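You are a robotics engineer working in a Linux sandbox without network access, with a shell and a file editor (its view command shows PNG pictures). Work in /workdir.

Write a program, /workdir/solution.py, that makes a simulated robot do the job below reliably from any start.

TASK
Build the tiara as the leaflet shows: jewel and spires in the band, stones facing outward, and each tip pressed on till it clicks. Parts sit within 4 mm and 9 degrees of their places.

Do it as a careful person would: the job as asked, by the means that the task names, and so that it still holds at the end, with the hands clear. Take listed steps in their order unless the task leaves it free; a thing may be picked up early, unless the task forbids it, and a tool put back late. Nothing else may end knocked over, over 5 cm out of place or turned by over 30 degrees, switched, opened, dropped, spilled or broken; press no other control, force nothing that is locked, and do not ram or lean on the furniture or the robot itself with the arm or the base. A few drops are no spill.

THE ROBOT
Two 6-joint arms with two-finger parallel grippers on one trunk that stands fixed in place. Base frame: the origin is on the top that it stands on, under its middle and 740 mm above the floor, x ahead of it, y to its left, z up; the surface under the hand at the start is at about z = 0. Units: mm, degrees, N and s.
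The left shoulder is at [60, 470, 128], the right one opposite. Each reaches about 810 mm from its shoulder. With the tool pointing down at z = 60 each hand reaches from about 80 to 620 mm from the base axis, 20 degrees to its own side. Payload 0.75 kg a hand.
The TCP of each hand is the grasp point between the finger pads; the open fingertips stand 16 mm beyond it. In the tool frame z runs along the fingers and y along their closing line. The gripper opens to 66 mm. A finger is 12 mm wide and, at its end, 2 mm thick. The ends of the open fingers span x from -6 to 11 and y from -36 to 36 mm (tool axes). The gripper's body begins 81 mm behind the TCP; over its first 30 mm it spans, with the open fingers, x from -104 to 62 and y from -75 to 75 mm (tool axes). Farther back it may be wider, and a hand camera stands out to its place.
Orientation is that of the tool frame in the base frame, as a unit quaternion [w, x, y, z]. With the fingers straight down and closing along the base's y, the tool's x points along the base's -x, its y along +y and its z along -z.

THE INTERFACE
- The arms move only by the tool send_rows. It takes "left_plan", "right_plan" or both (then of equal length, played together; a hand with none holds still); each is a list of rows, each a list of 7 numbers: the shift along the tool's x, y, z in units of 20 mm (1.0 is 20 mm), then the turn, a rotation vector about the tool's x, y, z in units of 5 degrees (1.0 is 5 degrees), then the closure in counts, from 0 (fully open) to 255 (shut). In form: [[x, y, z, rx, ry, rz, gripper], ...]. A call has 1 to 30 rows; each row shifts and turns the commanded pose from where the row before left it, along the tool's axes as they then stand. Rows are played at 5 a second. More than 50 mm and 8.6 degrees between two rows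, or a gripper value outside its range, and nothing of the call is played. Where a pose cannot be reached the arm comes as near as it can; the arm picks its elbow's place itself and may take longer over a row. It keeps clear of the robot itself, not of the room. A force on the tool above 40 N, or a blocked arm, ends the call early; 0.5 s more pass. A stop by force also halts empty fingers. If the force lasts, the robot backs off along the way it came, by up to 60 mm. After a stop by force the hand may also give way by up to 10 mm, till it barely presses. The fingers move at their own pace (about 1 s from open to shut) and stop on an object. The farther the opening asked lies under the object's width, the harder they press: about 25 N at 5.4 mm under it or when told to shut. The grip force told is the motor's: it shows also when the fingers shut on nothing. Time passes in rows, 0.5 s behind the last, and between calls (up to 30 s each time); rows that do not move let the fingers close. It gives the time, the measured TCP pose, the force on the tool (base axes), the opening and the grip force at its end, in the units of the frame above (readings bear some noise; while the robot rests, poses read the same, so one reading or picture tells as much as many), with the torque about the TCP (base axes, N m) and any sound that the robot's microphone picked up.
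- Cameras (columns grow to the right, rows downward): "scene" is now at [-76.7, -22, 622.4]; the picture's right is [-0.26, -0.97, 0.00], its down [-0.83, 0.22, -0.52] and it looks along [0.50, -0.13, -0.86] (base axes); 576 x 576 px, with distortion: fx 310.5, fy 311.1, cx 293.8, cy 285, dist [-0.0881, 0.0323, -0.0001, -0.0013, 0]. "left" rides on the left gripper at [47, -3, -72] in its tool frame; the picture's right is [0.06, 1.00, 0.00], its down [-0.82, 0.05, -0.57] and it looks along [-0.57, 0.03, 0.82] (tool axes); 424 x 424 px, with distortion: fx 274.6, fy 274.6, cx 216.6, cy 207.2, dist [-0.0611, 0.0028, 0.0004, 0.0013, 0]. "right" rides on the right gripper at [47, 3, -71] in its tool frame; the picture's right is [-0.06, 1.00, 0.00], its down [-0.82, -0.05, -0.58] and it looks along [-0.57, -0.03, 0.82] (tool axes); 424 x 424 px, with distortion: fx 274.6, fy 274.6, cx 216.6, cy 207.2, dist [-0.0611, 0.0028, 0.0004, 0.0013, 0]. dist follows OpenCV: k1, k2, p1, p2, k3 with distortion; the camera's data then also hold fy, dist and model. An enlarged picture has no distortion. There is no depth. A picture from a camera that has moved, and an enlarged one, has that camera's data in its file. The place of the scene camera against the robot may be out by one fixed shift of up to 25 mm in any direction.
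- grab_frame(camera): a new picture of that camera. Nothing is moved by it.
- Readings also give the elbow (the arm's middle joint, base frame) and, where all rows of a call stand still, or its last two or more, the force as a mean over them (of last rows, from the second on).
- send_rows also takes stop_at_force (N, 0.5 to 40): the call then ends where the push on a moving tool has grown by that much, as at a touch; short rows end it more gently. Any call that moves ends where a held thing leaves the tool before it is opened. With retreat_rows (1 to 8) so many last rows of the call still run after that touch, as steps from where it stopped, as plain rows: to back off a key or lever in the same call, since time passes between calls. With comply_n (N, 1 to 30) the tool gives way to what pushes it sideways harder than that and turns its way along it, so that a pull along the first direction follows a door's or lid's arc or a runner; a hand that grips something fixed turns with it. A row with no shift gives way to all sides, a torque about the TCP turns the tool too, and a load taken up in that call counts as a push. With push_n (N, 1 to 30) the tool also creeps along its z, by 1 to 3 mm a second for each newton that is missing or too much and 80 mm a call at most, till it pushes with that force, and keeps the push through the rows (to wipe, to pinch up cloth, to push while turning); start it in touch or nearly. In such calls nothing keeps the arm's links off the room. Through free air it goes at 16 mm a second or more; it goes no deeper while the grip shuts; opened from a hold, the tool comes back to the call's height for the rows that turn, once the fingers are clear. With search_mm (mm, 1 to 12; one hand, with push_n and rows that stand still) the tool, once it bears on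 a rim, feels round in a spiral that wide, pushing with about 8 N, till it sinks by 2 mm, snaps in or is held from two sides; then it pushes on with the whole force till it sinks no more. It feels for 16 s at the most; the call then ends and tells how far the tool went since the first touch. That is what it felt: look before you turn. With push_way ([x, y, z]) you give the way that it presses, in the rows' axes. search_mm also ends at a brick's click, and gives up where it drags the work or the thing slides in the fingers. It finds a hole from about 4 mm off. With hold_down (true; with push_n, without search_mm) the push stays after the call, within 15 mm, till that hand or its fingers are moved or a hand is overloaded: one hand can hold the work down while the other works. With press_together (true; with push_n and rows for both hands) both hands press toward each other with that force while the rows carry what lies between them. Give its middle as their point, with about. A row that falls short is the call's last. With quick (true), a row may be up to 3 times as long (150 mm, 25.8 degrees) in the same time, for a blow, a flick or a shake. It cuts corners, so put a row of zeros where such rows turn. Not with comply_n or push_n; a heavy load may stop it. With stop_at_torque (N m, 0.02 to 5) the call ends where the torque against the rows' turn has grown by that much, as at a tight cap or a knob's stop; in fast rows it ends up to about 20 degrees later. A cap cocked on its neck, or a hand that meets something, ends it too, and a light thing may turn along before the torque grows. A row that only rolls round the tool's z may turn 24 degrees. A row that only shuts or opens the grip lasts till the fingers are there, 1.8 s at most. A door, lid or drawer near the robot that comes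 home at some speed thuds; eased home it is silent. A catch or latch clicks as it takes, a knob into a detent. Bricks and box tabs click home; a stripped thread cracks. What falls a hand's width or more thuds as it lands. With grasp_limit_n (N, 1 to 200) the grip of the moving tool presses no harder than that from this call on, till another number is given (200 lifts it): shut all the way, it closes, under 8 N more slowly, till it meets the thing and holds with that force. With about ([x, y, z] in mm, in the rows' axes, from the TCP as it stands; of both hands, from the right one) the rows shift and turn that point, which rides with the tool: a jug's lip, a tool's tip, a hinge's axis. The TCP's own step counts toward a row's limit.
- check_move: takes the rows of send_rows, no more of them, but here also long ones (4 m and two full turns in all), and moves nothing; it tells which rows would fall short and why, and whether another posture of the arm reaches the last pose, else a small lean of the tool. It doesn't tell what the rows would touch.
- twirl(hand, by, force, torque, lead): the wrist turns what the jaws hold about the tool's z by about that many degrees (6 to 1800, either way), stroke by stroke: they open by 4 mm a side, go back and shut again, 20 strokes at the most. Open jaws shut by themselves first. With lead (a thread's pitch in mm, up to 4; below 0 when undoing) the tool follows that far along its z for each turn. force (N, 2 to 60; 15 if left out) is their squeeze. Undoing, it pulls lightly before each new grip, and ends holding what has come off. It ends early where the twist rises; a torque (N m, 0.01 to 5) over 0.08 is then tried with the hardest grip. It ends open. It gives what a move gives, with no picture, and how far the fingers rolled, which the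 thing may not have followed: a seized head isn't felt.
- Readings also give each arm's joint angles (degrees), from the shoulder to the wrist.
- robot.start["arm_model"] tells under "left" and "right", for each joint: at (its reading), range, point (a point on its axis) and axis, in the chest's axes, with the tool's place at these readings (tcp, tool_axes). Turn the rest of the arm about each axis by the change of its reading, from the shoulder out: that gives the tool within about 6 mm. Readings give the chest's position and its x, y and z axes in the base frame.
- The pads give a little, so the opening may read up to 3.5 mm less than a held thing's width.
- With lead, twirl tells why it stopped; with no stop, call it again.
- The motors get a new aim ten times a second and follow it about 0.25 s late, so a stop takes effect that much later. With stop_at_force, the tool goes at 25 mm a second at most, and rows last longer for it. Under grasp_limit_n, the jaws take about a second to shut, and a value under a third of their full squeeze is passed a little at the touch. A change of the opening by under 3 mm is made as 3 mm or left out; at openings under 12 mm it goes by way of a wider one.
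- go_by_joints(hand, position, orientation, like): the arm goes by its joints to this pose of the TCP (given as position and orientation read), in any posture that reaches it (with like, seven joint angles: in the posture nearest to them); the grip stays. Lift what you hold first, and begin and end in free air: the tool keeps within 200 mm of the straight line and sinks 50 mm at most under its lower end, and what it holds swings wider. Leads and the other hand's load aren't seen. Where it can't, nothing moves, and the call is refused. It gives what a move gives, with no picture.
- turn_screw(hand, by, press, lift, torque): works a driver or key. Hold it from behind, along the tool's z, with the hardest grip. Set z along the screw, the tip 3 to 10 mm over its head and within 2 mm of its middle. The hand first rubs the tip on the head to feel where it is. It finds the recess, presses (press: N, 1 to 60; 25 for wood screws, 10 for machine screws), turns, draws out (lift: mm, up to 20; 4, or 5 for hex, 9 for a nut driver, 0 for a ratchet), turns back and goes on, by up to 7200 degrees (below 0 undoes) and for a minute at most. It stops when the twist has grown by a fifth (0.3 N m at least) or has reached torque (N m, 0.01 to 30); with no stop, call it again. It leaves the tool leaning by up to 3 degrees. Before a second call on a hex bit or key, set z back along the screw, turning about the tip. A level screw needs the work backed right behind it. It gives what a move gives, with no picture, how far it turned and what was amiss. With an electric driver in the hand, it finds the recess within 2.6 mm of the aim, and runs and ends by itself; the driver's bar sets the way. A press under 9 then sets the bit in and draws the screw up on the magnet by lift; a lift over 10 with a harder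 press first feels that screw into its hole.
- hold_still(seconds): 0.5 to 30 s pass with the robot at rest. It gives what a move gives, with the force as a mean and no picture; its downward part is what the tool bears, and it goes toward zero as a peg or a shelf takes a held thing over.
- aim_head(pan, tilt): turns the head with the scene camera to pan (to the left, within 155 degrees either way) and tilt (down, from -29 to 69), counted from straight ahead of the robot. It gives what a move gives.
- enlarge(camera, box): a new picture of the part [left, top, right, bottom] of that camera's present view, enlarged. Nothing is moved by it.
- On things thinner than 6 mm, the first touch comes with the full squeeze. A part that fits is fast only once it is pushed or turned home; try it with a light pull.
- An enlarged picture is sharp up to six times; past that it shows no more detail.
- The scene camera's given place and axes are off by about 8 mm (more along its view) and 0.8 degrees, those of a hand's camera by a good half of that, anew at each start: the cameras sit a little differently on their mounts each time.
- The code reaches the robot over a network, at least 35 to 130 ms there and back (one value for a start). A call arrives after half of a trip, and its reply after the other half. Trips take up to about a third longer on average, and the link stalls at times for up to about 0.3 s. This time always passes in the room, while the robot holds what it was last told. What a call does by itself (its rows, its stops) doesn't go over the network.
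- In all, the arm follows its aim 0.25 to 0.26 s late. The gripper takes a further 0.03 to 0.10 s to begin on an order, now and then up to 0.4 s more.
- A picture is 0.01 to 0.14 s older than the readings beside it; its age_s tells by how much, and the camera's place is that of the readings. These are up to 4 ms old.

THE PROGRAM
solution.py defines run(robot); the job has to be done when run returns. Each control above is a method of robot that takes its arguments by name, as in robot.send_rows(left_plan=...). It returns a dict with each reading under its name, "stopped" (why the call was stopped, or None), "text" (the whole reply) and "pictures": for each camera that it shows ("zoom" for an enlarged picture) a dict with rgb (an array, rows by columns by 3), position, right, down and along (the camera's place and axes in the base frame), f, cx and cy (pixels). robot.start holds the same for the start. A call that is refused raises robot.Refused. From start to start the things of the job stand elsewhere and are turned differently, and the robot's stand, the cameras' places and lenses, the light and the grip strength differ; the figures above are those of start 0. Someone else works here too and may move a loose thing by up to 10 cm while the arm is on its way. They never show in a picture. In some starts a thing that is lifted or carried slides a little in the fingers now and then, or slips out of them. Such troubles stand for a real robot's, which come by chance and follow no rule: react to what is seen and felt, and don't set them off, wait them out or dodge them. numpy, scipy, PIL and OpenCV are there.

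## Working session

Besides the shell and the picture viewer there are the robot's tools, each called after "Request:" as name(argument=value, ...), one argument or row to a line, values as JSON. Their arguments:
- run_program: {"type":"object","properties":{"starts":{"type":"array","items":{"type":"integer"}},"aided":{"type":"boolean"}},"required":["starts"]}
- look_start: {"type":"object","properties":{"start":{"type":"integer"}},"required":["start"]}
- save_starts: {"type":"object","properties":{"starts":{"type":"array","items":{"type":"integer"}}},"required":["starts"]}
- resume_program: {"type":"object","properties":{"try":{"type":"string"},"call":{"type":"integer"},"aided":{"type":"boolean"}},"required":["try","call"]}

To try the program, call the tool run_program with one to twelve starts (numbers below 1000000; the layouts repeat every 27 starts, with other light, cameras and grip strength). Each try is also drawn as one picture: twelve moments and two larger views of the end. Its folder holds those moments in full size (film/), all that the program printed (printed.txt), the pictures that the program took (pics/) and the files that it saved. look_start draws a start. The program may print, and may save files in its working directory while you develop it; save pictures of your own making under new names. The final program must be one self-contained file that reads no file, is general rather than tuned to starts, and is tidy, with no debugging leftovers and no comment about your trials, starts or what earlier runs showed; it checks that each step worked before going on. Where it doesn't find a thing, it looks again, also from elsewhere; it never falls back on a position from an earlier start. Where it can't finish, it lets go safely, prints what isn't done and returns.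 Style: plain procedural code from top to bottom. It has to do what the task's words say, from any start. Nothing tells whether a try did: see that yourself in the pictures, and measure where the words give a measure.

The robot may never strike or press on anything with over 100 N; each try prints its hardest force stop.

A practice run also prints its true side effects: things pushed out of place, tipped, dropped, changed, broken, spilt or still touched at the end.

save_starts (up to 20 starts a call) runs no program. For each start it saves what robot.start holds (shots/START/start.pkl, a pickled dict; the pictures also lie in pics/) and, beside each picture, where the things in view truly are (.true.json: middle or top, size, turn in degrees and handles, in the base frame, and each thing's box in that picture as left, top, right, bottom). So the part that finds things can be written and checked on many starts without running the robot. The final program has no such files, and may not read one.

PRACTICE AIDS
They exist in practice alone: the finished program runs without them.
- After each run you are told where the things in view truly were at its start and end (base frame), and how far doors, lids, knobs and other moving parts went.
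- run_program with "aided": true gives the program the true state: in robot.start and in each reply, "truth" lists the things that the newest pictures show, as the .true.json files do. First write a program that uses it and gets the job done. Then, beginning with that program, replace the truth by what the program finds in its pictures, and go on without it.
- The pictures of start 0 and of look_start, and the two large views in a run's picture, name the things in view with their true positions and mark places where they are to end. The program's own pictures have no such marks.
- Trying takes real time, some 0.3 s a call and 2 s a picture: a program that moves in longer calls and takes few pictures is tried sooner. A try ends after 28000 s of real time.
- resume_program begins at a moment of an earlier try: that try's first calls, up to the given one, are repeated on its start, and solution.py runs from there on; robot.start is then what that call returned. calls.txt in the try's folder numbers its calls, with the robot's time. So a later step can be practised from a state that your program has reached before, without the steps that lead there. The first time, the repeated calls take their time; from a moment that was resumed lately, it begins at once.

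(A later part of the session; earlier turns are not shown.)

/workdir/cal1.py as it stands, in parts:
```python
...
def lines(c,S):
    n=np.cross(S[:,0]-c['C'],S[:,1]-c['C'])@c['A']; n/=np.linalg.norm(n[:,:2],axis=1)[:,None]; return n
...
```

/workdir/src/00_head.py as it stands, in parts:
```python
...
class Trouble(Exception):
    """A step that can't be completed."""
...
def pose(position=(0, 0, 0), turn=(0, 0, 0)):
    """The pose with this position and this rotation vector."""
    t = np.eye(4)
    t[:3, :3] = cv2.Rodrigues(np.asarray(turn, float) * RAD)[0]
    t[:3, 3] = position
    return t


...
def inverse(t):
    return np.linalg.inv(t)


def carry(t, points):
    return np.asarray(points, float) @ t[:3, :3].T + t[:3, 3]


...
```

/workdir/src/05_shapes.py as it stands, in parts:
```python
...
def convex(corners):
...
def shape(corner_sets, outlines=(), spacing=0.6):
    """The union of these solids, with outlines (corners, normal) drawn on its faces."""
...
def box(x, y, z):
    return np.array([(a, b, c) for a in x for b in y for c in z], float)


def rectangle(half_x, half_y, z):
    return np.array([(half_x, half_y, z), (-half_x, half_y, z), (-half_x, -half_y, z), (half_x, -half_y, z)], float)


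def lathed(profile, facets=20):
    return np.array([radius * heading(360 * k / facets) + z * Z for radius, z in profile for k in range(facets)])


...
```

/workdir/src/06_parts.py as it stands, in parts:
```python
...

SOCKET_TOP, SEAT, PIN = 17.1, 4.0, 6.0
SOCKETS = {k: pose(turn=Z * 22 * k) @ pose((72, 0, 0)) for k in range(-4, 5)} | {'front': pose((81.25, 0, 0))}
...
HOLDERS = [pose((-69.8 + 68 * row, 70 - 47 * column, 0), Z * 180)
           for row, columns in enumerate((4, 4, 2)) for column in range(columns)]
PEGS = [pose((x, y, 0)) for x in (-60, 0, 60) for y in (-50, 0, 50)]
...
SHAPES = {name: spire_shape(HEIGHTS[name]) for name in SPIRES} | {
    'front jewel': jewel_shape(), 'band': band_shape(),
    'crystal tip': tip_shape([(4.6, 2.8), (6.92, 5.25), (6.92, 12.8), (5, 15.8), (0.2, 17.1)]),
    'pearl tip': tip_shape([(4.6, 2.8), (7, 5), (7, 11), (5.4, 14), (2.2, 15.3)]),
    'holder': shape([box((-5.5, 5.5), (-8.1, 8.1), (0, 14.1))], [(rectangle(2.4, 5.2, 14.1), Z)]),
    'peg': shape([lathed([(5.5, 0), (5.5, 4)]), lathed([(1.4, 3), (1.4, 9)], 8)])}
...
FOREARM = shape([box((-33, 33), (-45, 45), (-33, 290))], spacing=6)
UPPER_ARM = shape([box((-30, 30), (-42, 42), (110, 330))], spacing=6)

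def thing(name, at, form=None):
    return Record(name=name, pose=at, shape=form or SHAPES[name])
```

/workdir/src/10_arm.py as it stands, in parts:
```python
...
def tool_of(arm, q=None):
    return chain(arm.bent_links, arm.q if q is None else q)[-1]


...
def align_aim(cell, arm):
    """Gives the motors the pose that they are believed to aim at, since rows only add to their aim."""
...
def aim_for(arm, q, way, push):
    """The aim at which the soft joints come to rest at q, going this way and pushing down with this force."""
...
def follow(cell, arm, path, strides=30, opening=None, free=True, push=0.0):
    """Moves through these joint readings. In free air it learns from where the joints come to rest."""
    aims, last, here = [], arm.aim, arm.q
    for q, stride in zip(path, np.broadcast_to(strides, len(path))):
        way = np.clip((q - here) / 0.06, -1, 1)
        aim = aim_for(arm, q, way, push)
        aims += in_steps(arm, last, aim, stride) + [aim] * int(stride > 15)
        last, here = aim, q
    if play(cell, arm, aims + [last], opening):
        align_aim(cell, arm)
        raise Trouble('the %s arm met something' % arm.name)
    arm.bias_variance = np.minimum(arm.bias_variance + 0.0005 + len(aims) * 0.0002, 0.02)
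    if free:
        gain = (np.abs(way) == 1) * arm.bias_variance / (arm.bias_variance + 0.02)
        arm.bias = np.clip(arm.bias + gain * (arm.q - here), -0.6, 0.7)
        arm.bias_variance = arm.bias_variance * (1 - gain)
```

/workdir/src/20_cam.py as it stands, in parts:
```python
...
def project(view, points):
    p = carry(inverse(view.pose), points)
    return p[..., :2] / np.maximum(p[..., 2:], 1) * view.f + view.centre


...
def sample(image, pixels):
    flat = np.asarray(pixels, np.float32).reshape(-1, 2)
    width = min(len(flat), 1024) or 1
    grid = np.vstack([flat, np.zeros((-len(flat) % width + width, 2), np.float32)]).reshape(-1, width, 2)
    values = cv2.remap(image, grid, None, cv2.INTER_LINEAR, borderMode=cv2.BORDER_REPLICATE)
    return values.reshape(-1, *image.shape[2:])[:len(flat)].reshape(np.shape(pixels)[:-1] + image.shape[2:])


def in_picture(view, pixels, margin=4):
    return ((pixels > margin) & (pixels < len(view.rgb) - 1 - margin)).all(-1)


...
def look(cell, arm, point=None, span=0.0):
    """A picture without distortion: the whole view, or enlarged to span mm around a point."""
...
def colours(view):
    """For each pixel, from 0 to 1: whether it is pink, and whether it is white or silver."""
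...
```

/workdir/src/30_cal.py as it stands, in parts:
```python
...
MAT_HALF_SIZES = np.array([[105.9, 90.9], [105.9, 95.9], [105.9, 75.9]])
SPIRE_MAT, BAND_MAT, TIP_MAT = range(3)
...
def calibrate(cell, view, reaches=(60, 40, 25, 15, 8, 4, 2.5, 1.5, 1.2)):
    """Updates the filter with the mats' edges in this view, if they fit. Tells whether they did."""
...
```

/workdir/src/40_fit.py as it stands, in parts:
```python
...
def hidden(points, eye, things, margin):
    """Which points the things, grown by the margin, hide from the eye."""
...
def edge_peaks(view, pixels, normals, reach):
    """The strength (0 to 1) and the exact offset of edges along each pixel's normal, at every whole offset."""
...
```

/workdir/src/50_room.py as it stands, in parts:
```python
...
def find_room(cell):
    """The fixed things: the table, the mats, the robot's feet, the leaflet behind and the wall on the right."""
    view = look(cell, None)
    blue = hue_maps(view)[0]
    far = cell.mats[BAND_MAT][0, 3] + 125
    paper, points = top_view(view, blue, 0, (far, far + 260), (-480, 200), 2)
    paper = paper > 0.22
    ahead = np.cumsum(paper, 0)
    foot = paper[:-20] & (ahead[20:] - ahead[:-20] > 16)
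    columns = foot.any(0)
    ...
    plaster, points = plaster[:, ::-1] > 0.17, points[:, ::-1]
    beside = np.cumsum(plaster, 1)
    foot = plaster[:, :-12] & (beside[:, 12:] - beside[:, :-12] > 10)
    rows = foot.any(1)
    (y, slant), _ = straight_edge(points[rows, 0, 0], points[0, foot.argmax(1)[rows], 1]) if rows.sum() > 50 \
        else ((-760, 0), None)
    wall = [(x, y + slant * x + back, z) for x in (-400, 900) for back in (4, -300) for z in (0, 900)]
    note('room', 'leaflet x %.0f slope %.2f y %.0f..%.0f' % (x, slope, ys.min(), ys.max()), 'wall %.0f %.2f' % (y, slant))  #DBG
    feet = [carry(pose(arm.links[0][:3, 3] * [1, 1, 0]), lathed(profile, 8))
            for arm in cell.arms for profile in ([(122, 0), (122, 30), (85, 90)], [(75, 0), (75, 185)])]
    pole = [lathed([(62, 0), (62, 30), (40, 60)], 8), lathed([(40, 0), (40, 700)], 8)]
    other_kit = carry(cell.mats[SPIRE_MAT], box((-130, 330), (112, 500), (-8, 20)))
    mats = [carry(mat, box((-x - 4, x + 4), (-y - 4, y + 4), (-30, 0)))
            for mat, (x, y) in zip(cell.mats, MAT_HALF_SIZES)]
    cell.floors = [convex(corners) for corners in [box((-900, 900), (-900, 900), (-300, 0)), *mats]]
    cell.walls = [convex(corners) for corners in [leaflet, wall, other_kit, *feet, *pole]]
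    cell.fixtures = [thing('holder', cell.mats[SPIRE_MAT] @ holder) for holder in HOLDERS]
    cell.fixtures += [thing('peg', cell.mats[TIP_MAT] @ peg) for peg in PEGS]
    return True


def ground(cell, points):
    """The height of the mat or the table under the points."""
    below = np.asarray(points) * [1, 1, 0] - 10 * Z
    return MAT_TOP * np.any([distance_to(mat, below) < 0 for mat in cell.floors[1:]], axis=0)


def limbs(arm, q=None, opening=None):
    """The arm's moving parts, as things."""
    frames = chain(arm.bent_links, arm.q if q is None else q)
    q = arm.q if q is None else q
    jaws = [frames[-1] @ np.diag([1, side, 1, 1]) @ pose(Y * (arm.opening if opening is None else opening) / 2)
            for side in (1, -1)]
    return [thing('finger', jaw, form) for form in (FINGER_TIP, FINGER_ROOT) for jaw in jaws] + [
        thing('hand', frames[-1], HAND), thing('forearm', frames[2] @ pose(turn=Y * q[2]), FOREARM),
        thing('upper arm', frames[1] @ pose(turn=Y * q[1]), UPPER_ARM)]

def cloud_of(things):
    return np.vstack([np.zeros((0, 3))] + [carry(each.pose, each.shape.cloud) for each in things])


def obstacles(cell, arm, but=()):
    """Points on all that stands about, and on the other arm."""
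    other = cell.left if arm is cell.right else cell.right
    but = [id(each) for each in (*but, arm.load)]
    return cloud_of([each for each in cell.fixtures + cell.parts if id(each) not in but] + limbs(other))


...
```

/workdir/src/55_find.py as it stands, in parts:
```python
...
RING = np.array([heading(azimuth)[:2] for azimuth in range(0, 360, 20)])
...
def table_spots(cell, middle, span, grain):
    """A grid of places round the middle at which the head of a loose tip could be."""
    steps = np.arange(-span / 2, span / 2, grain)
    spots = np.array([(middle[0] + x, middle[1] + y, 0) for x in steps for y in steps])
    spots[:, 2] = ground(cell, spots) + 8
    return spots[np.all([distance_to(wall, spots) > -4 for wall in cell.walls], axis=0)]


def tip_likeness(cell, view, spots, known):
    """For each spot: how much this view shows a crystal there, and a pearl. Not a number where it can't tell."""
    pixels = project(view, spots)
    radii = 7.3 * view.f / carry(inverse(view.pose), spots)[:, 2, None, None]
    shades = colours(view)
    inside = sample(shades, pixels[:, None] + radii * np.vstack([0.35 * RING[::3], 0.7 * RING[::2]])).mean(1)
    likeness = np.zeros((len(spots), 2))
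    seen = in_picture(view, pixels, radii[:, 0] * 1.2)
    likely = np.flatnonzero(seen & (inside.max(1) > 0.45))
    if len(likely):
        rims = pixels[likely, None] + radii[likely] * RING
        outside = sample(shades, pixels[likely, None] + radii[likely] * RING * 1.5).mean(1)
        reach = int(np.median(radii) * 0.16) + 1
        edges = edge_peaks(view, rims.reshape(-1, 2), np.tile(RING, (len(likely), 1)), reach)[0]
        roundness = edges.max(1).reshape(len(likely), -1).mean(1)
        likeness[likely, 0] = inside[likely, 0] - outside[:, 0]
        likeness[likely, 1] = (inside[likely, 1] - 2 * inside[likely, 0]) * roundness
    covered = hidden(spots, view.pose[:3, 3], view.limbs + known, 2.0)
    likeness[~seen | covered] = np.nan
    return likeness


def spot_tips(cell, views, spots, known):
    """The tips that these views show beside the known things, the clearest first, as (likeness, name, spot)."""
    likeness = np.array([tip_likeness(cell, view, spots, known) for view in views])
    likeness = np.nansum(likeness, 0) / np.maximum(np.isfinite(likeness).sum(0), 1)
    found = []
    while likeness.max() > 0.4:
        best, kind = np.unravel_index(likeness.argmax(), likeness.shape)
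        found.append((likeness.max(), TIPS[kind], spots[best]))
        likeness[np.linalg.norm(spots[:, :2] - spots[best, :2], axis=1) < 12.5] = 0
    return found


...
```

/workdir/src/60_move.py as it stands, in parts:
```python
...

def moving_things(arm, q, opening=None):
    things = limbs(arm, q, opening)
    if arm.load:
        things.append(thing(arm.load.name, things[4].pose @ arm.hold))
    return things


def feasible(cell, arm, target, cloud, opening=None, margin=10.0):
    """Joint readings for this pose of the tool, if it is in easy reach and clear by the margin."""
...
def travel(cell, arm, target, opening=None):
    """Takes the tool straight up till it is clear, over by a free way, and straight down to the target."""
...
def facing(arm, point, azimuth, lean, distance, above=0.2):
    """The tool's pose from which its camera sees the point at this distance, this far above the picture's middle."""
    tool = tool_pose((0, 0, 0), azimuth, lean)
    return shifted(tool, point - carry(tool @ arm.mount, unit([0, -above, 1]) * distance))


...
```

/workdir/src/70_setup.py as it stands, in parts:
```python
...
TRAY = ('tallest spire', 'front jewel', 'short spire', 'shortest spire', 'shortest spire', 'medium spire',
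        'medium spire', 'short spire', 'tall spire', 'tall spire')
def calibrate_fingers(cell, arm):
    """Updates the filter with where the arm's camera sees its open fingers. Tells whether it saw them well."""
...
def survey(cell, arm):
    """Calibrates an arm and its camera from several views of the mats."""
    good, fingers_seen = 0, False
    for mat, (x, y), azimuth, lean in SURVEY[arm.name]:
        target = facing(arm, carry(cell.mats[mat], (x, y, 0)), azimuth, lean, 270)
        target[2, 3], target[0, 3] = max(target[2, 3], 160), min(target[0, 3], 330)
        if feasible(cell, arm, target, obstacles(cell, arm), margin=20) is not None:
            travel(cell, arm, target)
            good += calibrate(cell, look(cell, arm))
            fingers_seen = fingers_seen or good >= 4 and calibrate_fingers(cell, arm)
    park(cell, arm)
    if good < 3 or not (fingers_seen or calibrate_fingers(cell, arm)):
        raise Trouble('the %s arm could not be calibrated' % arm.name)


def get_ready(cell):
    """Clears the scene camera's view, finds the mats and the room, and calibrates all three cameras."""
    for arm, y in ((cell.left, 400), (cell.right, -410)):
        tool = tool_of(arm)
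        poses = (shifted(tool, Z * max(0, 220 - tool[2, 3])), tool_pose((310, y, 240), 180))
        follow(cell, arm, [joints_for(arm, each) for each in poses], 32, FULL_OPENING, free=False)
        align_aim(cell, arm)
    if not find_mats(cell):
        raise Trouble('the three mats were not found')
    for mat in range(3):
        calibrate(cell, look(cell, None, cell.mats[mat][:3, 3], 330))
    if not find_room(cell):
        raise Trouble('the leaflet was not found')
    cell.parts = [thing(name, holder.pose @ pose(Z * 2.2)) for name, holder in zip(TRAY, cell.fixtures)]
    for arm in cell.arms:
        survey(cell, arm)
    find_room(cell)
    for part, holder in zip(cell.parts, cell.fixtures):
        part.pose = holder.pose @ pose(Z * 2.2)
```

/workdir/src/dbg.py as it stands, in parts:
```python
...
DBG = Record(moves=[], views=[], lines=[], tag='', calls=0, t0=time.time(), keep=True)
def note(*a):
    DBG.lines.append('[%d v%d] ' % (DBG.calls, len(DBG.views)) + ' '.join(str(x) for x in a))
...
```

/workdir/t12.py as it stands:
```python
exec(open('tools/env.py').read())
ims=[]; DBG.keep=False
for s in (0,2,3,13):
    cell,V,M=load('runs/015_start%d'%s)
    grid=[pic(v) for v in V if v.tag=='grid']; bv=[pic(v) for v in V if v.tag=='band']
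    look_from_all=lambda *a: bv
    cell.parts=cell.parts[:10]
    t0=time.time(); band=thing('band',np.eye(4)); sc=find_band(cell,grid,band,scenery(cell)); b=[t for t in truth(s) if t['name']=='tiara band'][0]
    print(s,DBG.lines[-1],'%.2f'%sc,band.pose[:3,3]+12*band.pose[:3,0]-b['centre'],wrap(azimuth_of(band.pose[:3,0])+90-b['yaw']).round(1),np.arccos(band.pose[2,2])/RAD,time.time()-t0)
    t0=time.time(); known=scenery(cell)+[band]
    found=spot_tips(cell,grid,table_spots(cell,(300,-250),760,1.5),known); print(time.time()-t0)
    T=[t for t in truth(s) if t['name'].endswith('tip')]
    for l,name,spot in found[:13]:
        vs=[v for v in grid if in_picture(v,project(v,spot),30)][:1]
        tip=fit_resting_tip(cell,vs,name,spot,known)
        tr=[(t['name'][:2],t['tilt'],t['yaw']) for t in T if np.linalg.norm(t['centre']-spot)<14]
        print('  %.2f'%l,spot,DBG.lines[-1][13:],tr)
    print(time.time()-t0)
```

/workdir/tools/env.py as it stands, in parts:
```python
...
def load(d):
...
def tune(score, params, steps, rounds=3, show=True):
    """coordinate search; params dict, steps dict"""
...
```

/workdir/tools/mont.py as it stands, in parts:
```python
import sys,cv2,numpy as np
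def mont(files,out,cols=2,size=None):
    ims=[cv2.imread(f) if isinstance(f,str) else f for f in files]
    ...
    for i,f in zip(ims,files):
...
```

```bash
cd /workdir; grep -h CHECK runs/015_start0/notes.txt | cut -c1-900; cat t10.py; cat e10.py | tail -22; grep -h -v "cal \|fit " runs/016_start17/notes.txt | cut -c1-200 | tail -12
```

```text
[40 v22] CHECK {'stopped': None, 'text': "right hand would fall short: row 2, 3, 4 (row 2: the arm would meet the robot's body; short by 18.0 mm and 19.0 degrees; no clear posture reaches the last pose from here)", 'right hand would fall short': "row 2, 3, 4 (row 2: the arm would meet the robot's body; short by 18.0 mm and 19.0 degrees; no clear posture reaches the last pose from here)", 'truth': [{'name': 'tiara band', 'centre': [391.0, -130.0, 17.0], 'size': [154.0, 150.0, 17.0], 'yaw': -169.0, 'tilt': 0, 'foot_top_z': [8.0, 25.0]}, {'name': 'front jewel', 'centre': [256.0, 131.0, 29.0], 'size': [25.0, 9.0, 38.0], 'yaw': -92.0, 'tilt': 2, 'foot_top_z': [10.0, 49.0]}, {'name': 'shortest spire', 'centre': [256.0, 37.0, 33.0], 'size': [21.0, 4.0, 46.0], 'yaw': -92.0, 'tilt': 0, 'foot_top_z': [10.0, 57.0]}, {'name': 'short spire', 'centre': [324.0, 35.0, 38.0], 'size': [21.0, 4.0, 56.0], '
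exec(open('tools/env.py').read())
F=pickle.load(open('runs/016_start17/log.pkl','rb'))['fits']
cell,_,_=load('runs/014_start17'); a=cell.right; a.bent_links=a.links
D=[]
for tag,qs,k,why,text in F:
    if k is None or k<5 or 'body' not in why or isinstance(tag[0],str) or qs[k][4]<24: continue
    P=[cloud_of(limbs(a,q,66)[:5])-[60,-470,0] for q in (qs[k-1],qs[k])]
    D.append((tag,[np.c_[np.hypot(p[:,0],p[:,1]),p[:,2]] for p in P]))
def dist(p,rz):
    def cone(r0,r1,h):
        n=unit([h,r0-r1]); return np.maximum((rz-[r0,0])@n,rz[:,1]-h).min()
    return min(cone(p['rf'],p['rf'],p['hf']),cone(p['r0'],p['r1'],p['hc']))
def sc(p):
    d=np.array([[dist(p,x) for x in P] for _,P in D])
    return -(np.maximum(d[:,1],0)**2*3+np.maximum(-d[:,0],0)**2).mean()
p=tune(sc,dict(rf=120,hf=35,r0=110,r1=95,hc=190),dict(rf=8,hf=10,r0=8,r1=8,hc=20),4)
d=np.array([[dist(p,x) for x in P] for _,P in D])
print(np.percentile(d[:,1],[0,10,50,90,100]),np.percentile(d[:,0],[0,10,50,90,100]))
print([(t,round(x)) for (t,_),x in zip(D,d[:,1]) if x>3])
rs=[np.hypot(t['centre'][0]-60,t['centre'][1]+470) for n in range(27) for t in truth(n) if t['name'].endswith('tip')]
print(np.sort(rs)[:20].round())
    try: r = cell.robot.check_move(**{arm.name + '_plan': rows})
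    except cell.robot.Refused as e: note('REF', e); return
    m = re.search(r'\(row (\d+): ([^;]*);', r['text'])
    DBG.fits.append((tag, qs, m and int(m[1]) - 1, m and m[2], r['text']))
def body(cell):
    for arm, y in ((cell.left, 400), (cell.right, -410)):
        tool = tool_of(arm)
        poses = (shifted(tool, Z * max(0, 220 - tool[2, 3])), tool_pose((310, y, 240), 180))
        follow(cell, arm, [joints_for(arm, each) for each in poses], 32, FULL_OPENING, free=False); align_aim(cell, arm)
    R = cell.right; sh = R.links[0][:3, 3] * [1, 1, 0]
    for d, z in ((0, 22), (50, 22), (20, 60)):
        for az in range(0, 360, 45):
            for lean in (0, 25, 42, -25, -42):
                qs = [nominal_joints(R, tool_pose(sh + heading(d) * r + Z * z, d + az + (12 if az == 0 else 1), lean)) for r in range(340, 90, -10)]
                qs = [q for q in qs if q is not None]
                qs = [q for q in qs if joint_room(R, q) > -6 and np.abs(q - qs[0])[[3, 5]].max() < 100]
                if len(qs) > 3: ask(cell, R, qs, (d, z, az, lean))
    for q5 in range(-165, 170, 30):
        ask(cell, R, [np.array([20, 0, 70, 0, q4, q5], float) for q4 in range(80, 126, 3)], ('wrist', q5))
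    for az in range(0, 360, 45):
        qs = [nominal_joints(R, tool_pose((x, -60, 30), az, 10)) for x in range(300, 60, -10)]
        if all(q is not None for q in qs): ask(cell, R, qs, ('pole', az))

real 21 s
```

```bash
cd /workdir; export OMP_NUM_THREADS=1; cat > t10.py <<'E'
exec(open('tools/env.py').read())
F=pickle.load(open('runs/016_start17/log.pkl','rb'))['fits']
cell,_,_=load('runs/014_start17'); a=cell.right; a.bent_links=a.links
D=[]
for tag,qs,k,why,text in F:
    if isinstance(tag[0],str): print(tag, None if k is None else (qs[k].round(),tool_of(a,qs[k])[:3,3].round()),why) if k is not None else 0; continue
    if k is None or k<5 or 'body' not in why or qs[k][4]<24: continue
    P=[[cloud_of(limbs(a,q,66)[s])-[60,-470,0] for s in (slice(0,4),slice(4,5))] for q in (qs[k-1],qs[k])]
    D.append((tag,[[np.c_[np.hypot(p[:,0],p[:,1]),p[:,2]] for p in pp] for pp in P]))
def dist(p,rzs):
    def cone(rz,r0,h): return np.maximum(rz[:,0]-r0,rz[:,1]-h).min()
    return min(min(cone(rz,p['rf'],p['hf']),cone(rz,p['r0'],p['hc']))-m for rz,m in zip(rzs,(0,p['m'])))
def sc(p):
    d=np.array([[dist(p,x) for x in P] for _,P in D])
    return -(np.maximum(d[:,1],0)**2*6+np.maximum(-d[:,0],0)**2).mean()
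p=tune(sc,dict(rf=115,hf=75,r0=70,hc=180,m=0),dict(rf=4,hf=10,r0=8,hc=20,m=4),3)
d=np.array([[dist(p,x) for x in P] for _,P in D])
print(np.percentile(d[:,1],[0,10,50,90,100]),np.percentile(d[:,0],[0,10,50,90,100]))
print([(t,round(x)) for (t,_),x in zip(D,d[:,1]) if x>2])
E
python t10.py
```

```text
('pole', 45) (array([  84.,   24.,   96.,    7.,   68., -144.]), array([ 80., -60.,  30.])) the arm would meet the robot's body
('pole', 90) (array([ 87.,  26.,  94.,  -0.,  71., 178.]), array([ 80., -60.,  30.])) joint 6 at its end (1 is at the shoulder)
('pole', 135) (array([ 92.,  24.,  96.,  -7.,  67., 140.]), array([ 70., -60.,  30.])) the arm would meet the robot's body
('pole', 225) (array([ 91.,  16., 109., -10.,  48.,  52.]), array([ 80., -60.,  30.])) the arm would meet the robot's body
('pole', 315) (array([ 85.,  16., 109.,  10.,  49., -56.]), array([ 70., -60.,  30.])) the arm would meet the robot's body
-25.794 {'rf': 115.0, 'hf': 65.0, 'r0': 46.0, 'hc': 140.0, 'm': 4.0}
-24.181 {'rf': 117.0, 'hf': 65.0, 'r0': 42.0, 'hc': 130.0, 'm': 2.0}
-17.215 {'rf': 117.0, 'hf': 70.0, 'r0': 44.0, 'hc': 130.0, 'm': -1.0}
[-26.25 -13.55  -5.95   0.17   3.52] [-16.78  -6.66   1.08   7.37  12.96]
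[((20, 60, 0, -25), 3), ((20, 60, 45, 0), 4), ((20, 60, 45, -25), 2), ((20, 60, 135, 42), 3), ((20, 60, 225, 25), 3), ((20, 60, 225, 42), 2), ((20, 60, 315, -25), 2)]
```

```bash
cd /workdir; grep -v "cal " runs/014_start17/notes.txt | cut -c1-210 | sed -n '5,22p;48,90p'
```

```text
[45 v26] fit 2 band views [23, 24, 25] n [537, 568, 575] score 0.49 moved [-0.    0.25  0.09  0.01  0.01 -0.04] slack 0.37
[45 v26] ==== tallest spire right 2.793270992528927 tool z [ 0.   -0.42 -0.91]
[50 v29] fit 3 tallest spire views [26, 27, 28] n [427, 426, 214] score 0.59 moved [-0.29 -0.1  -0.07  0.15  2.39 -3.07] slack 0.33
[55 v29] home_in 3 [0.14 0.03 1.1 ]
[55 v29] at grasp err [-0.18 -0.02 -1.1  -0.01 -0.16 -0.05] F [3.5 5.7 1.2] w 16.2 0.1 dq [-0.1   1.16  0.47 -0.49 -0.1   0.04]
[56 v29] shut err [-0.45 -0.02 -1.2  -0.03 -0.13 -0.03] F [3.2 5.9 1.8] w 2.9 32.5 dq [-0.09  1.16  0.48 -0.48 -0.08  0.04]
[57 v29] lifted err [ 0.05 -1.12 -4.42 -0.39  0.12  0.36] F [ -6.9 -15.6  -4.6] w 2.9 33.0 dq [ 0.14  0.9   1.21  0.04 -0.06 -0.67]
[62 v32] fit 4 band views [29, 30, 31] n [472, 459, 463] score 0.59 moved [ 0.08 -0.1  -0.02  0.01  0.01  0.05] slack 0.30
[62 v32] fit 5 tallest spire views [29, 30, 31] n [429, 281, 425] score 0.64 moved [-0.2   0.52 -0.39  0.2   0.03  0.01] slack 0.03
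[62 v32] hold vs plan [ 0.   -0.6   0.84 -0.22 -0.16  0.04]
[65 v32] home_in 2 [0.03 0.32 0.23]
[66 v32] down 9 err [ 0.19  0.85  1.16  0.38 -0.22 -0.12] F [ 0.8 -0.4  4. ] w 2.9 32.6 dq [-0.23  0.13  0.04 -0.2  -0.1   0.19]
[67 v32] down 4 err [-0.54  1.04  0.48  0.12  0.15  0.07] F [0.8 1.5 4.2] w 2.9 32.9 dq [ 0.25  0.37 -0.18 -0.2   0.35  0.19]
[68 v32] down -1 err [ 0.41  1.03  2.    0.38  0.2  -0.07] F [-0.5  0.5  9.8] w 2.9 32.7 dq [ 0.07  0.25 -0.3   0.09  0.5  -0.02]
[69 v32] open err [ 0.89 -0.14 -1.51  0.06  0.08 -0.32] F [0.  1.8 4.2] w 10.8 0.1 dq [ 0.09  0.37 -0.08 -0.33  0.18  0.38]
[70 v32] ==== tall spire right 2.4173627098145443 tool z [ 0.   -0.71 -0.71]
[76 v35] fit 6 tall spire views [32, 33, 34] n [362, 332, 301] score 0.56 moved [-1.29 -0.69 -0.06  0.01 -0.05  0.62] slack 0.59
[79 v35] home_in 1 [-0.48  0.33  0.07]
[135 v48] tip pearl tip 0.547411563001162 [ 401.63 -443.24    8.  ] [-0.  0.  1.]
[135 v48] ==== pearl tip 6.119175492279423 tool z [-0.42 -0.   -0.91] x [ 0.91  0.   -0.42] 7
[141 v51] fit 25 pearl tip views [48, 49, 50] n [103, 121, 147] score 0.61 moved [ 0.29 -0.51  0.03  0.01  0.01 -0.  ] slack 0.57
[143 v51] home_in 0 [ 0.18 -0.27 -0.02]
[144 v51] at grasp err [ 0.16  0.3   0.52  0.08 -0.05  0.02] F [0.5 1.7 4.4] w 24.1 0.1 dq [ 0.07  0.18  0.09  0.34 -0.18 -0.41]
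[146 v52] shut err [-0.03  0.12 -0.32 -0.02 -0.   -0.09] F [-0.5 -0.8  3.4] w 12.6 33.3 dq [ 0.09  0.33  0.11  0.25 -0.19 -0.21]
[148 v53] lifted err [-0.73  0.31 -1.07  0.01  0.53 -0.12] F [-0.8  1.2 -5.9] w 12.6 32.8 dq [ 0.03  1.68  0.64  0.26 -0.09  0.04]
[154 v56] fit 26 tall spire views [53, 54, 55] n [195, 254, 340] score 0.60 moved [-0.27  0.16  0.74 -0.29 -0.32  0.79] slack 0.38
[154 v56] fit 27 pearl tip views [53, 54, 55] n [108, 107, 87] score 0.52 moved [ 0.46 -1.01  0.09 -0.91 -0.52  0.36] slack 0.01
[154 v56] hold vs plan [ 0.98 -0.24  0.41 -0.13 -1.06  0.45]
[157 v56] home_in 2 [-0.3  -0.01  0.1 ]
[160 v59] fit 28 tall spire views [56, 57, 58] n [189, 217, 320] score 0.59 moved [-0.4   0.15  0.25  0.05  0.14 -1.22] slack 0.41
[160 v59] fit 29 pearl tip views [56, 57, 58] n [104, 109, 72] score 0.50 moved [0.01 0.44 0.35 0.72 0.72 0.15] slack 0.01
[160 v59] hold vs plan [ 0.63  0.04  0.75 -0.27 -0.06  0.6 ]
[163 v59] home_in 2 [ 0.3  -0.37 -0.05]
[167 v62] down 5.0 0 err [ 0.9   0.29  7.2   0.13 -0.2  -0.25] F [0.7 1.  4.3] w 12.6 33.2 dq [ 0.12  0.02 -0.13 -0.49  0.19  0.49]
[169 v63] down 2.5 0 err [ 1.45  1.46  6.02  0.51 -0.27 -0.31] F [ 0.9 -0.6  7.6] w 12.6 32.5 dq [-0.38 -0.05 -0.25 -0.19  0.13  0.34]
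[171 v64] down 0.0 0 err [ 1.88  2.54  5.33  0.94 -0.59 -0.22] F [-0.7 -1.6  8.5] w 12.6 32.4 dq [-0.43 -0.28 -0.3   0.33 -0.03  0.1 ]
[173 v65] down 0.0 3 err [ 1.81  1.58  4.21  0.56 -0.51 -0.07] F [-0.9 -2.2  9.3] w 12.6 33.0 dq [-0.41 -0.18 -0.38  0.11 -0.02 -0.38]
[174 v65] down 0.0 6 err [ 1.73  1.5   4.19  0.54 -0.5  -0.07] F [ 2.1 -0.4  8.8] w 12.6 33.1 dq [-0.35 -0.24 -0.41  0.24  0.19 -0.17]
[176 v66] down 0.0 9 err [ 1.63  1.49  4.    0.52 -0.47 -0.06] F [ 0.5 -0.2 11.1] w 12.6 33.2 dq [-0.35 -0.27 -0.44  0.42  0.23 -0.17]
[177 v66] down 0.0 12 err [ 1.78  1.21  3.16  0.42 -0.45 -0.07] F [-0.7 -1.6 11.8] w 12.6 32.8 dq [-0.33 -0.22 -0.45  0.52  0.19 -0.17]
[179 v67] down 0.0 15 err [ 1.69  1.04  3.05  0.39 -0.43 -0.07] F [-0.1 -1.5 11.8] w 12.6 32.5 dq [-0.4  -0.28 -0.47  0.69  0.24 -0.17]
[180 v67] TEXT heard: snap
[180 v67] down 0.0 18 err [ 1.04  0.73  0.51 -0.05 -0.75  0.36] F [1.7 0.2 9.8] w 12.6 32.5 dq [-0.12 -0.18 -0.38  0.33 -0.08 -0.17]
[182 v68] down 0.0 22 err [ 0.3   0.64  0.48 -0.12 -0.58  0.36] F [-2.3 -0.1 11.5] w 12.6 33.2 dq [ 0.47 -0.36 -0.51  0.57  0.08 -0.07]
[183 v68] down 0.0 26 err [ 1.12  0.72  0.58  0.09 -0.65  0.25] F [ 1.3  3.9 16.3] w 12.6 33.1 dq [ 0.32 -0.57 -0.65  0.99 -0.01  0.1 ]
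[187 v71] back err [ 0.4   0.08  0.51  0.06  0.16 -0.31] F [-0.1  0.5  5.1] w 12.6 33.5 dq [ 0.06  0.25 -0.   -0.29 -0.03 -0.18]
[198 v77] tip pearl tip 0.4177241621446402 [ 204.15 -478.99    0.02] [-0. -0.  1.]
[198 v77] ==== pearl tip 2.715793803575899 tool z [-0.42 -0.   -0.91] x [ 0.91  0.   -0.42] 0
[204 v80] fit 43 pearl tip views [77, 78, 79] n [149, 132, 78] score 0.49 moved [ 0.33 -0.55  0.02  0.01 -0.   -0.  ] slack 0.27
[209 v80] home_in 3 [-0.25 -0.46 -3.47]
[210 v80] at grasp err [ 1.07  0.1  11.67 -0.19  0.25 -0.29] F [2.3 1.8 3.6] w 23.8 0.1 dq [-0.11 -2.38 -1.87  0.97  4.11 -1.38]
[212 v81] shut err [ 0.62 -0.38 11.72 -0.24  0.05 -0.  ] F [2.  0.7 6.4] w 0.0 25.9 dq [-0.   -2.67 -1.62  0.76  3.97 -1.38]
[214 v82] lifted err [-0.01 -0.56 10.03 -0.27  0.16 -0.33] F [-0.9  0.4 -4.6] w 0.0 25.8 dq [-0.   -1.29 -1.02  0.37  3.25 -0.35]
[219 v85] fit 44 tall spire views [82, 83, 84] n [343, 357, 9] score 0.53 moved [-0.16 -0.04  0.38  0.25  0.32 -1.32] slack 0.59
[219 v85] fit 45 pearl tip views [82, 83, 84] n [146, 110, 0] score 0.09 moved [-0.89  0.27 -1.14  0.3   1.09 -0.02] slack 0.00
[219 v85] hold vs plan [  1.08   0.08 -12.86   0.21  -1.35  -0.02]
[226 v85] home_in 6 [-1.49 -1.32 -6.3 ]
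[229 v88] fit 46 tall spire views [85, 86, 87] n [359, 339, 0] score 0.52 moved [-0.09  0.16  0.34 -0.05 -0.05  0.03] slack 0.46
[229 v88] fit 47 pearl tip views [85, 86, 87] n [147, 113, 0] score 0.15 moved [ 2.79 -0.91  0.52  0.72 -1.02  0.07] slack 0.01
[229 v88] hold vs plan [ -1.85  -0.14 -12.4   -0.85  -0.68   0.05]
[236 v88] home_in 6 [-1.22  0.75 -5.92]
```

```bash
cd /workdir; export OMP_NUM_THREADS=1
python - <<'E'
def sub(f,a,b,n=1):
    s=open(f).read(); assert s.count(a)>=1,(f,a); open(f,'w').write(s.replace(a,b))
sub('src/06_parts.py',"UPPER_ARM = shape([box((-30, 30), (-42, 42), (110, 330))], spacing=6)","UPPER_ARM = shape([carry(pose(turn=Y * 11.2), lathed([(45, 150), (62, 290), (62, 320), (30, 360)], 12))], spacing=6)")
sub('src/06_parts.py',"""    return Record(name=name, pose=at, shape=form or SHAPES[name])""","""    return Record(name=name, pose=at, shape=form or SHAPES[name], host=None, socket=None)""")
sub('src/50_room.py',"""    feet = [carry(pose(arm.links[0][:3, 3] * [1, 1, 0]), lathed(profile, 8))
            for arm in cell.arms for profile in ([(122, 0), (122, 30), (85, 90)], [(75, 0), (75, 185)])]""","""    feet = [carry(pose(arm.links[0][:3, 3] * [1, 1, 0]), lathed([(radius, 0), (radius, height)], 24))
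            for arm in cell.arms for radius, height in ((119, 70), (60, 160))]""")
sub('src/50_room.py',"""    mats = [carry(mat, box((-x - 4, x + 4), (-y - 4, y + 4), (-30, 0)))
            for mat, (x, y) in zip(cell.mats, MAT_HALF_SIZES)]
    cell.floors = [convex(corners) for corners in [box((-900, 900), (-900, 900), (-300, 0)), *mats]]
    cell.walls = [convex(corners) for corners in [leaflet, wall, other_kit, *feet, *pole]]
    cell.fixtures = [thing('holder', cell.mats[SPIRE_MAT] @ holder) for holder in HOLDERS]
    cell.fixtures += [thing('peg', cell.mats[TIP_MAT] @ peg) for peg in PEGS]
    return True
""","""    cell.walls = [convex(corners) for corners in [leaflet, wall, other_kit, *feet, *pole]]
    return True


def lay_out_mats(cell):
    \"\"\"Puts the mats, with their holders and pegs and what stands in them, where the filter has them.\"\"\"
    mats = [carry(mat, box((-x - 4, x + 4), (-y - 4, y + 4), (-30, 0)))
            for mat, (x, y) in zip(cell.mats, MAT_HALF_SIZES)]
    cell.floors = [convex(corners) for corners in [box((-900, 900), (-900, 900), (-300, 0)), *mats]]
    places = [cell.mats[SPIRE_MAT] @ holder for holder in HOLDERS] + [cell.mats[TIP_MAT] @ peg for peg in PEGS]
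    for fixture, place in zip(cell.fixtures, places):
        put(cell, fixture, place)


def put(cell, part, at):
    \"\"\"Notes the part's new pose, and with it the poses of all that sits on the part.\"\"\"
    for guest in cell.parts:
        if guest.host is part:
            put(cell, guest, at @ inverse(part.pose) @ guest.pose)
    part.pose = at
""")
sub('src/50_room.py',"The fixed things: the table, the mats, the robot's feet,","Finds the fixed things: the robot's feet,")
sub('src/50_room.py',"""    but = [id(each) for each in (*but, arm.load)]
    return cloud_of([each for each in cell.fixtures + cell.parts if id(each) not in but] + limbs(other))""","""    but = [id(each) for part in (*but, arm.load) if part for each in with_guests(cell, part)]
    return cloud_of([each for each in cell.fixtures + cell.parts if id(each) not in but] + limbs(other))""")
sub('src/50_room.py',"""def obstacles(""","""def with_guests(cell, part):
    return [part] + [each for guest in cell.parts if guest.host is part for each in with_guests(cell, guest)]


def obstacles(""")
sub('src/60_move.py',"""def moving_things(arm, q, opening=None):
    things = limbs(arm, q, opening)
    if arm.load:
        things.append(thing(arm.load.name, things[4].pose @ arm.hold))
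    return things
""","""def moving_things(cell, arm, q, opening=None):
    things = limbs(arm, q, opening)
    if arm.load:
        change = things[4].pose @ arm.hold @ inverse(arm.load.pose)
        things += [thing(part.name, change @ part.pose) for part in with_guests(cell, arm.load)]
    return things
""")
sub('src/60_move.py',"moving_things(arm,","moving_things(cell, arm,")
sub('src/10_arm.py',"""        raise Trouble('the %s arm met something' % arm.name)
""","""        raise Trouble('the %s arm was stopped: %s' % (arm.name, cell.reply['stopped']))
    if free and np.abs(arm.q - here).max() > 1.5:
        note('SHORT', arm.q - here)  #DBG
        arm.aim = aim_for(arm, arm.q, 0, 0)
        align_aim(cell, arm)
        raise Trouble('the %s arm fell short of its goal' % arm.name)
""")
sub('src/70_setup.py',"""        target = facing(arm, carry(cell.mats[mat], (x, y, 0)), azimuth, lean, 270)
        target[2, 3], target[0, 3] = max(target[2, 3], 160), min(target[0, 3], 330)
        if feasible(cell, arm, target, obstacles(cell, arm), margin=20) is not None:
            travel(cell, arm, target)
            good += calibrate(cell, look(cell, arm))
            fingers_seen = fingers_seen or good >= 4 and calibrate_fingers(cell, arm)
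""","""        for aside in (0, -40, 40, -80, 80):
            target = facing(arm, carry(cell.mats[mat], (x, y + aside, 0)), azimuth, lean, 270)
            target[2, 3], target[0, 3] = max(target[2, 3], 160), min(target[0, 3], 330)
            if feasible(cell, arm, target, obstacles(cell, arm), margin=20) is not None:
                travel(cell, arm, target)
                good += calibrate(cell, look(cell, arm))
                fingers_seen = fingers_seen or good >= 4 and calibrate_fingers(cell, arm)
                break
""")
sub('src/70_setup.py',"""    if not find_room(cell):
        raise Trouble('the leaflet was not found')
    cell.parts = [thing(name, holder.pose @ pose(Z * 2.2)) for name, holder in zip(TRAY, cell.fixtures)]
    for arm in cell.arms:
        survey(cell, arm)
    find_room(cell)
    for part, holder in zip(cell.parts, cell.fixtures):
        part.pose = holder.pose @ pose(Z * 2.2)
""","""    if not find_room(cell):
        raise Trouble('the leaflet was not found')
    cell.fixtures = [thing('holder', np.eye(4)) for _ in HOLDERS] + [thing('peg', np.eye(4)) for _ in PEGS]
    cell.parts = [thing(name, pose(Z * HOLDER_SEAT)) for name in TRAY]
    for part, holder in zip(cell.parts, cell.fixtures):
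        part.host = holder
    lay_out_mats(cell)
    for arm in cell.arms:
        survey(cell, arm)
        lay_out_mats(cell)
        find_room(cell)
""")
sub('src/06_parts.py',"SOCKET_TOP, SEAT, PIN = 17.1, 4.0, 6.0","SOCKET_TOP, SEAT, HOLDER_TOP, HOLDER_SEAT, PIN = 17.1, 4.0, 14.1, 2.2, 6.0")
sub('src/06_parts.py',"box((-5.5, 5.5), (-8.1, 8.1), (0, 14.1))], [(rectangle(2.4, 5.2, 14.1), Z)]","box((-5.5, 5.5), (-8.1, 8.1), (0, HOLDER_TOP))], [(rectangle(2.4, 5.2, HOLDER_TOP), Z)]")
sub('src/55_find.py',"""    pixels = project(view, spots)
    radii = 7.3 * view.f / carry(inverse(view.pose), spots)[:, 2, None, None]
    shades = colours(view)
    inside = sample(shades, pixels[:, None] + radii * np.vstack([0.35 * RING[::3], 0.7 * RING[::2]])).mean(1)
    likeness = np.zeros((len(spots), 2))
    seen = in_picture(view, pixels, radii[:, 0] * 1.2)
    likely = np.flatnonzero(seen & (inside.max(1) > 0.45))
    if len(likely):
        rims = pixels[likely, None] + radii[likely] * RING
        outside = sample(shades, pixels[likely, None] + radii[likely] * RING * 1.5).mean(1)
        reach = int(np.median(radii) * 0.16) + 1
        edges = edge_peaks(view, rims.reshape(-1, 2), np.tile(RING, (len(likely), 1)), reach)[0]
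        roundness = edges.max(1).reshape(len(likely), -1).mean(1)
        likeness[likely, 0] = inside[likely, 0] - outside[:, 0]
        likeness[likely, 1] = (inside[likely, 1] - 2 * inside[likely, 0]) * roundness
    covered = hidden(spots, view.pose[:3, 3], view.limbs + known, 2.0)
    likeness[~seen | covered] = np.nan
    return likeness
""","""    likeness = np.full((len(spots), 2), np.nan)
    pixels = project(view, spots)
    radii = 7.3 * view.f / np.linalg.norm(spots - view.pose[:3, 3], axis=1)[:, None]
    seen = np.flatnonzero(in_picture(view, pixels, radii * 1.2))
    seen = seen[~hidden(spots[seen], view.pose[:3, 3], view.limbs + known, 1.5)]
    likeness[seen] = 0
    if len(seen):
        radius = np.median(radii[seen])
        shades = colours(view)
        inside = sample(cv2.GaussianBlur(shades, (0, 0), radius / 2.6), pixels[seen])
        likely, inside = seen[inside.max(1) > 0.5], inside[inside.max(1) > 0.5]
        middles, spokes = pixels[likely, None], radii[likely, None] * RING
        outside = sample(shades, middles + 1.5 * spokes).mean(1)
        edges = edge_peaks(view, (middles + spokes).reshape(-1, 2), np.tile(RING, (len(likely), 1)),
                           int(radius * 0.16) + 1)[0]
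        roundness = edges.max(1).reshape(-1, len(RING)).mean(1)
        likeness[likely, 0] = inside[:, 0] - outside[:, 0]
        likeness[likely, 1] = (inside[:, 1] - 2 * inside[:, 0]) * roundness * (1 - 0.3 * outside[:, 1])
    return likeness
""")
sub('src/55_find.py',"def tip_likeness(cell, view","def tip_likeness(view")
sub('src/55_find.py',"tip_likeness(cell, view","tip_likeness(view")
sub('src/55_find.py',"def spot_tips(cell, views","def spot_tips(views")
sub('src/55_find.py',"    spots = np.array([(middle[0] + x, middle[1] + y, 0) for x in steps for y in steps])\n","    spots = (middle + steps[:, None, None] * X + steps[:, None] * Y).reshape(-1, 3)\n")
sub('src/55_find.py',"likeness.max() > 0.4","likeness.max() > 0.35")
sub('t12.py',"spot_tips(cell,grid,table_spots(cell,(300,-250),760,1.5),known)","spot_tips(grid,table_spots(cell,(300,-250,0),760,1.5),known)")
sub('t12.py',"print('  %.2f'%l,spot,DBG.lines[-1][13:],tr)","print('  %.2f %s %.2f'%(l,name[:2],tip.score),spot.round(),end='')")
E
python t12.py
```

```text
0 [0 v0] band ring 0.64 [ 393 -142   18] 100 0.48 [-3.29  0.44 -8.51] -0.1 0.28470527498632703 0.9710102081298828
2.026602029800415
  0.96 cr 0.61 [ 192. -177.   16.]  0.95 cr 0.49 [ 392. -423.    8.]  0.93 pe 0.87 [ 223. -111.   16.]  0.93 cr 0.64 [ 349. -345.   16.]  0.91 cr 0.52 [ 208. -314.   16.]  0.84 pe 0.79 [ 289. -350.   16.]  0.82 cr 0.55 [ 348. -430.    8.]  0.73 pe 0.62 [ 362. -402.    8.]  0.70 pe 0.50 [ 235. -412.    8.]  0.54 pe 0.25 [ 307. -368.   16.]  0.50 pe 0.24 [ 307. -318.   16.]  0.48 pe 0.29 [ 366. -318.   16.]  0.47 pe 0.26 [ 248. -368.   16.]5.165871858596802
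2 [0 v0] band ring 0.72 [ 189 -109   18] 170 0.48 [-2.21  0.71 -8.37] -0.4 7.268243102100218 0.8957316875457764
1.8441059589385986
  0.97 cr 0.51 [ 138. -321.    8.]  0.92 cr 0.59 [ 228. -306.   16.]  0.91 cr 0.52 [ 262. -420.    8.]  0.90 cr 0.43 [ 124. -238.    8.]  0.82 pe 0.85 [ 338. -147.   16.]  0.73 pe 0.59 [ 414. -356.    8.]  0.68 pe 0.41 [ 216. -429.    8.]  0.68 pe 0.34 [ 349. -416.    8.]  0.64 pe 0.26 [ 259. -366.   16.]  0.61 cr 0.61 [ 340. -290.   16.]  0.59 pe 0.23 [ 259. -316.   16.]  0.55 pe 0.24 [ 199. -366.   16.]  0.55 pe 0.33 [ 199. -267.   16.]4.93964409828186
3 [0 v0] band ring 0.73 [ 348 -202   18] 100 0.45 [-6.66 -0.44 -8.44] 0.1 0.1799336805252737 0.8919129371643066
2.093906879425049
  0.97 cr 0.35 [ 307. -464.    8.]  0.94 pe 0.87 [ 230. -207.   16.]  0.88 cr 0.48 [ 145. -214.    8.]  0.87 cr 0.58 [ 346. -418.   16.]  0.81 cr 0.28 [ 168. -324.    8.]  0.76 cr 0.66 [ 256. -339.   16.]  0.63 pe 0.63 [ 240. -506.    8.]  0.62 pe 0.36 [ 412. -466.    8.]  0.59 pe 0.41 [ 205. -474.    8.]  0.50 pe 0.31 [ 244. -417.   16.]  0.48 pe 0.27 [ 304. -418.   16.]  0.47 pe 0.26 [ 244. -318.   16.]  0.46 pe 0.28 [ 362. -418.   16.]5.0729169845581055
13 [0 v0] band ring 0.66 [ 399 -184   18] 260 0.45 [-0.6  -7.91 -8.94] -0.9 0.3039591017046768 0.8234484195709229
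2.062281370162964
  0.91 cr 0.53 [ 349. -375.   16.]  0.90 cr 0.55 [ 320. -504.    8.]  0.89 pe 0.80 [ 361. -446.   16.]  0.84 cr 0.56 [ 262. -156.   16.]  0.83 cr 0.61 [ 244. -234.   16.]  0.81 pe 0.77 [ 178. -208.    8.]  0.79 cr 0.51 [ 212. -477.    8.]  0.67 pe 0.48 [ 356. -496.    8.]  0.65 pe 0.35 [ 468. -434.    8.]  0.52 pe 0.32 [ 270. -456.   16.]  0.49 pe 0.29 [ 388. -450.   16.]  0.47 pe 0.34 [ 328. -453.   16.]  0.44 pe 0.30 [ 264. -358.   16.]5.088183164596558
```

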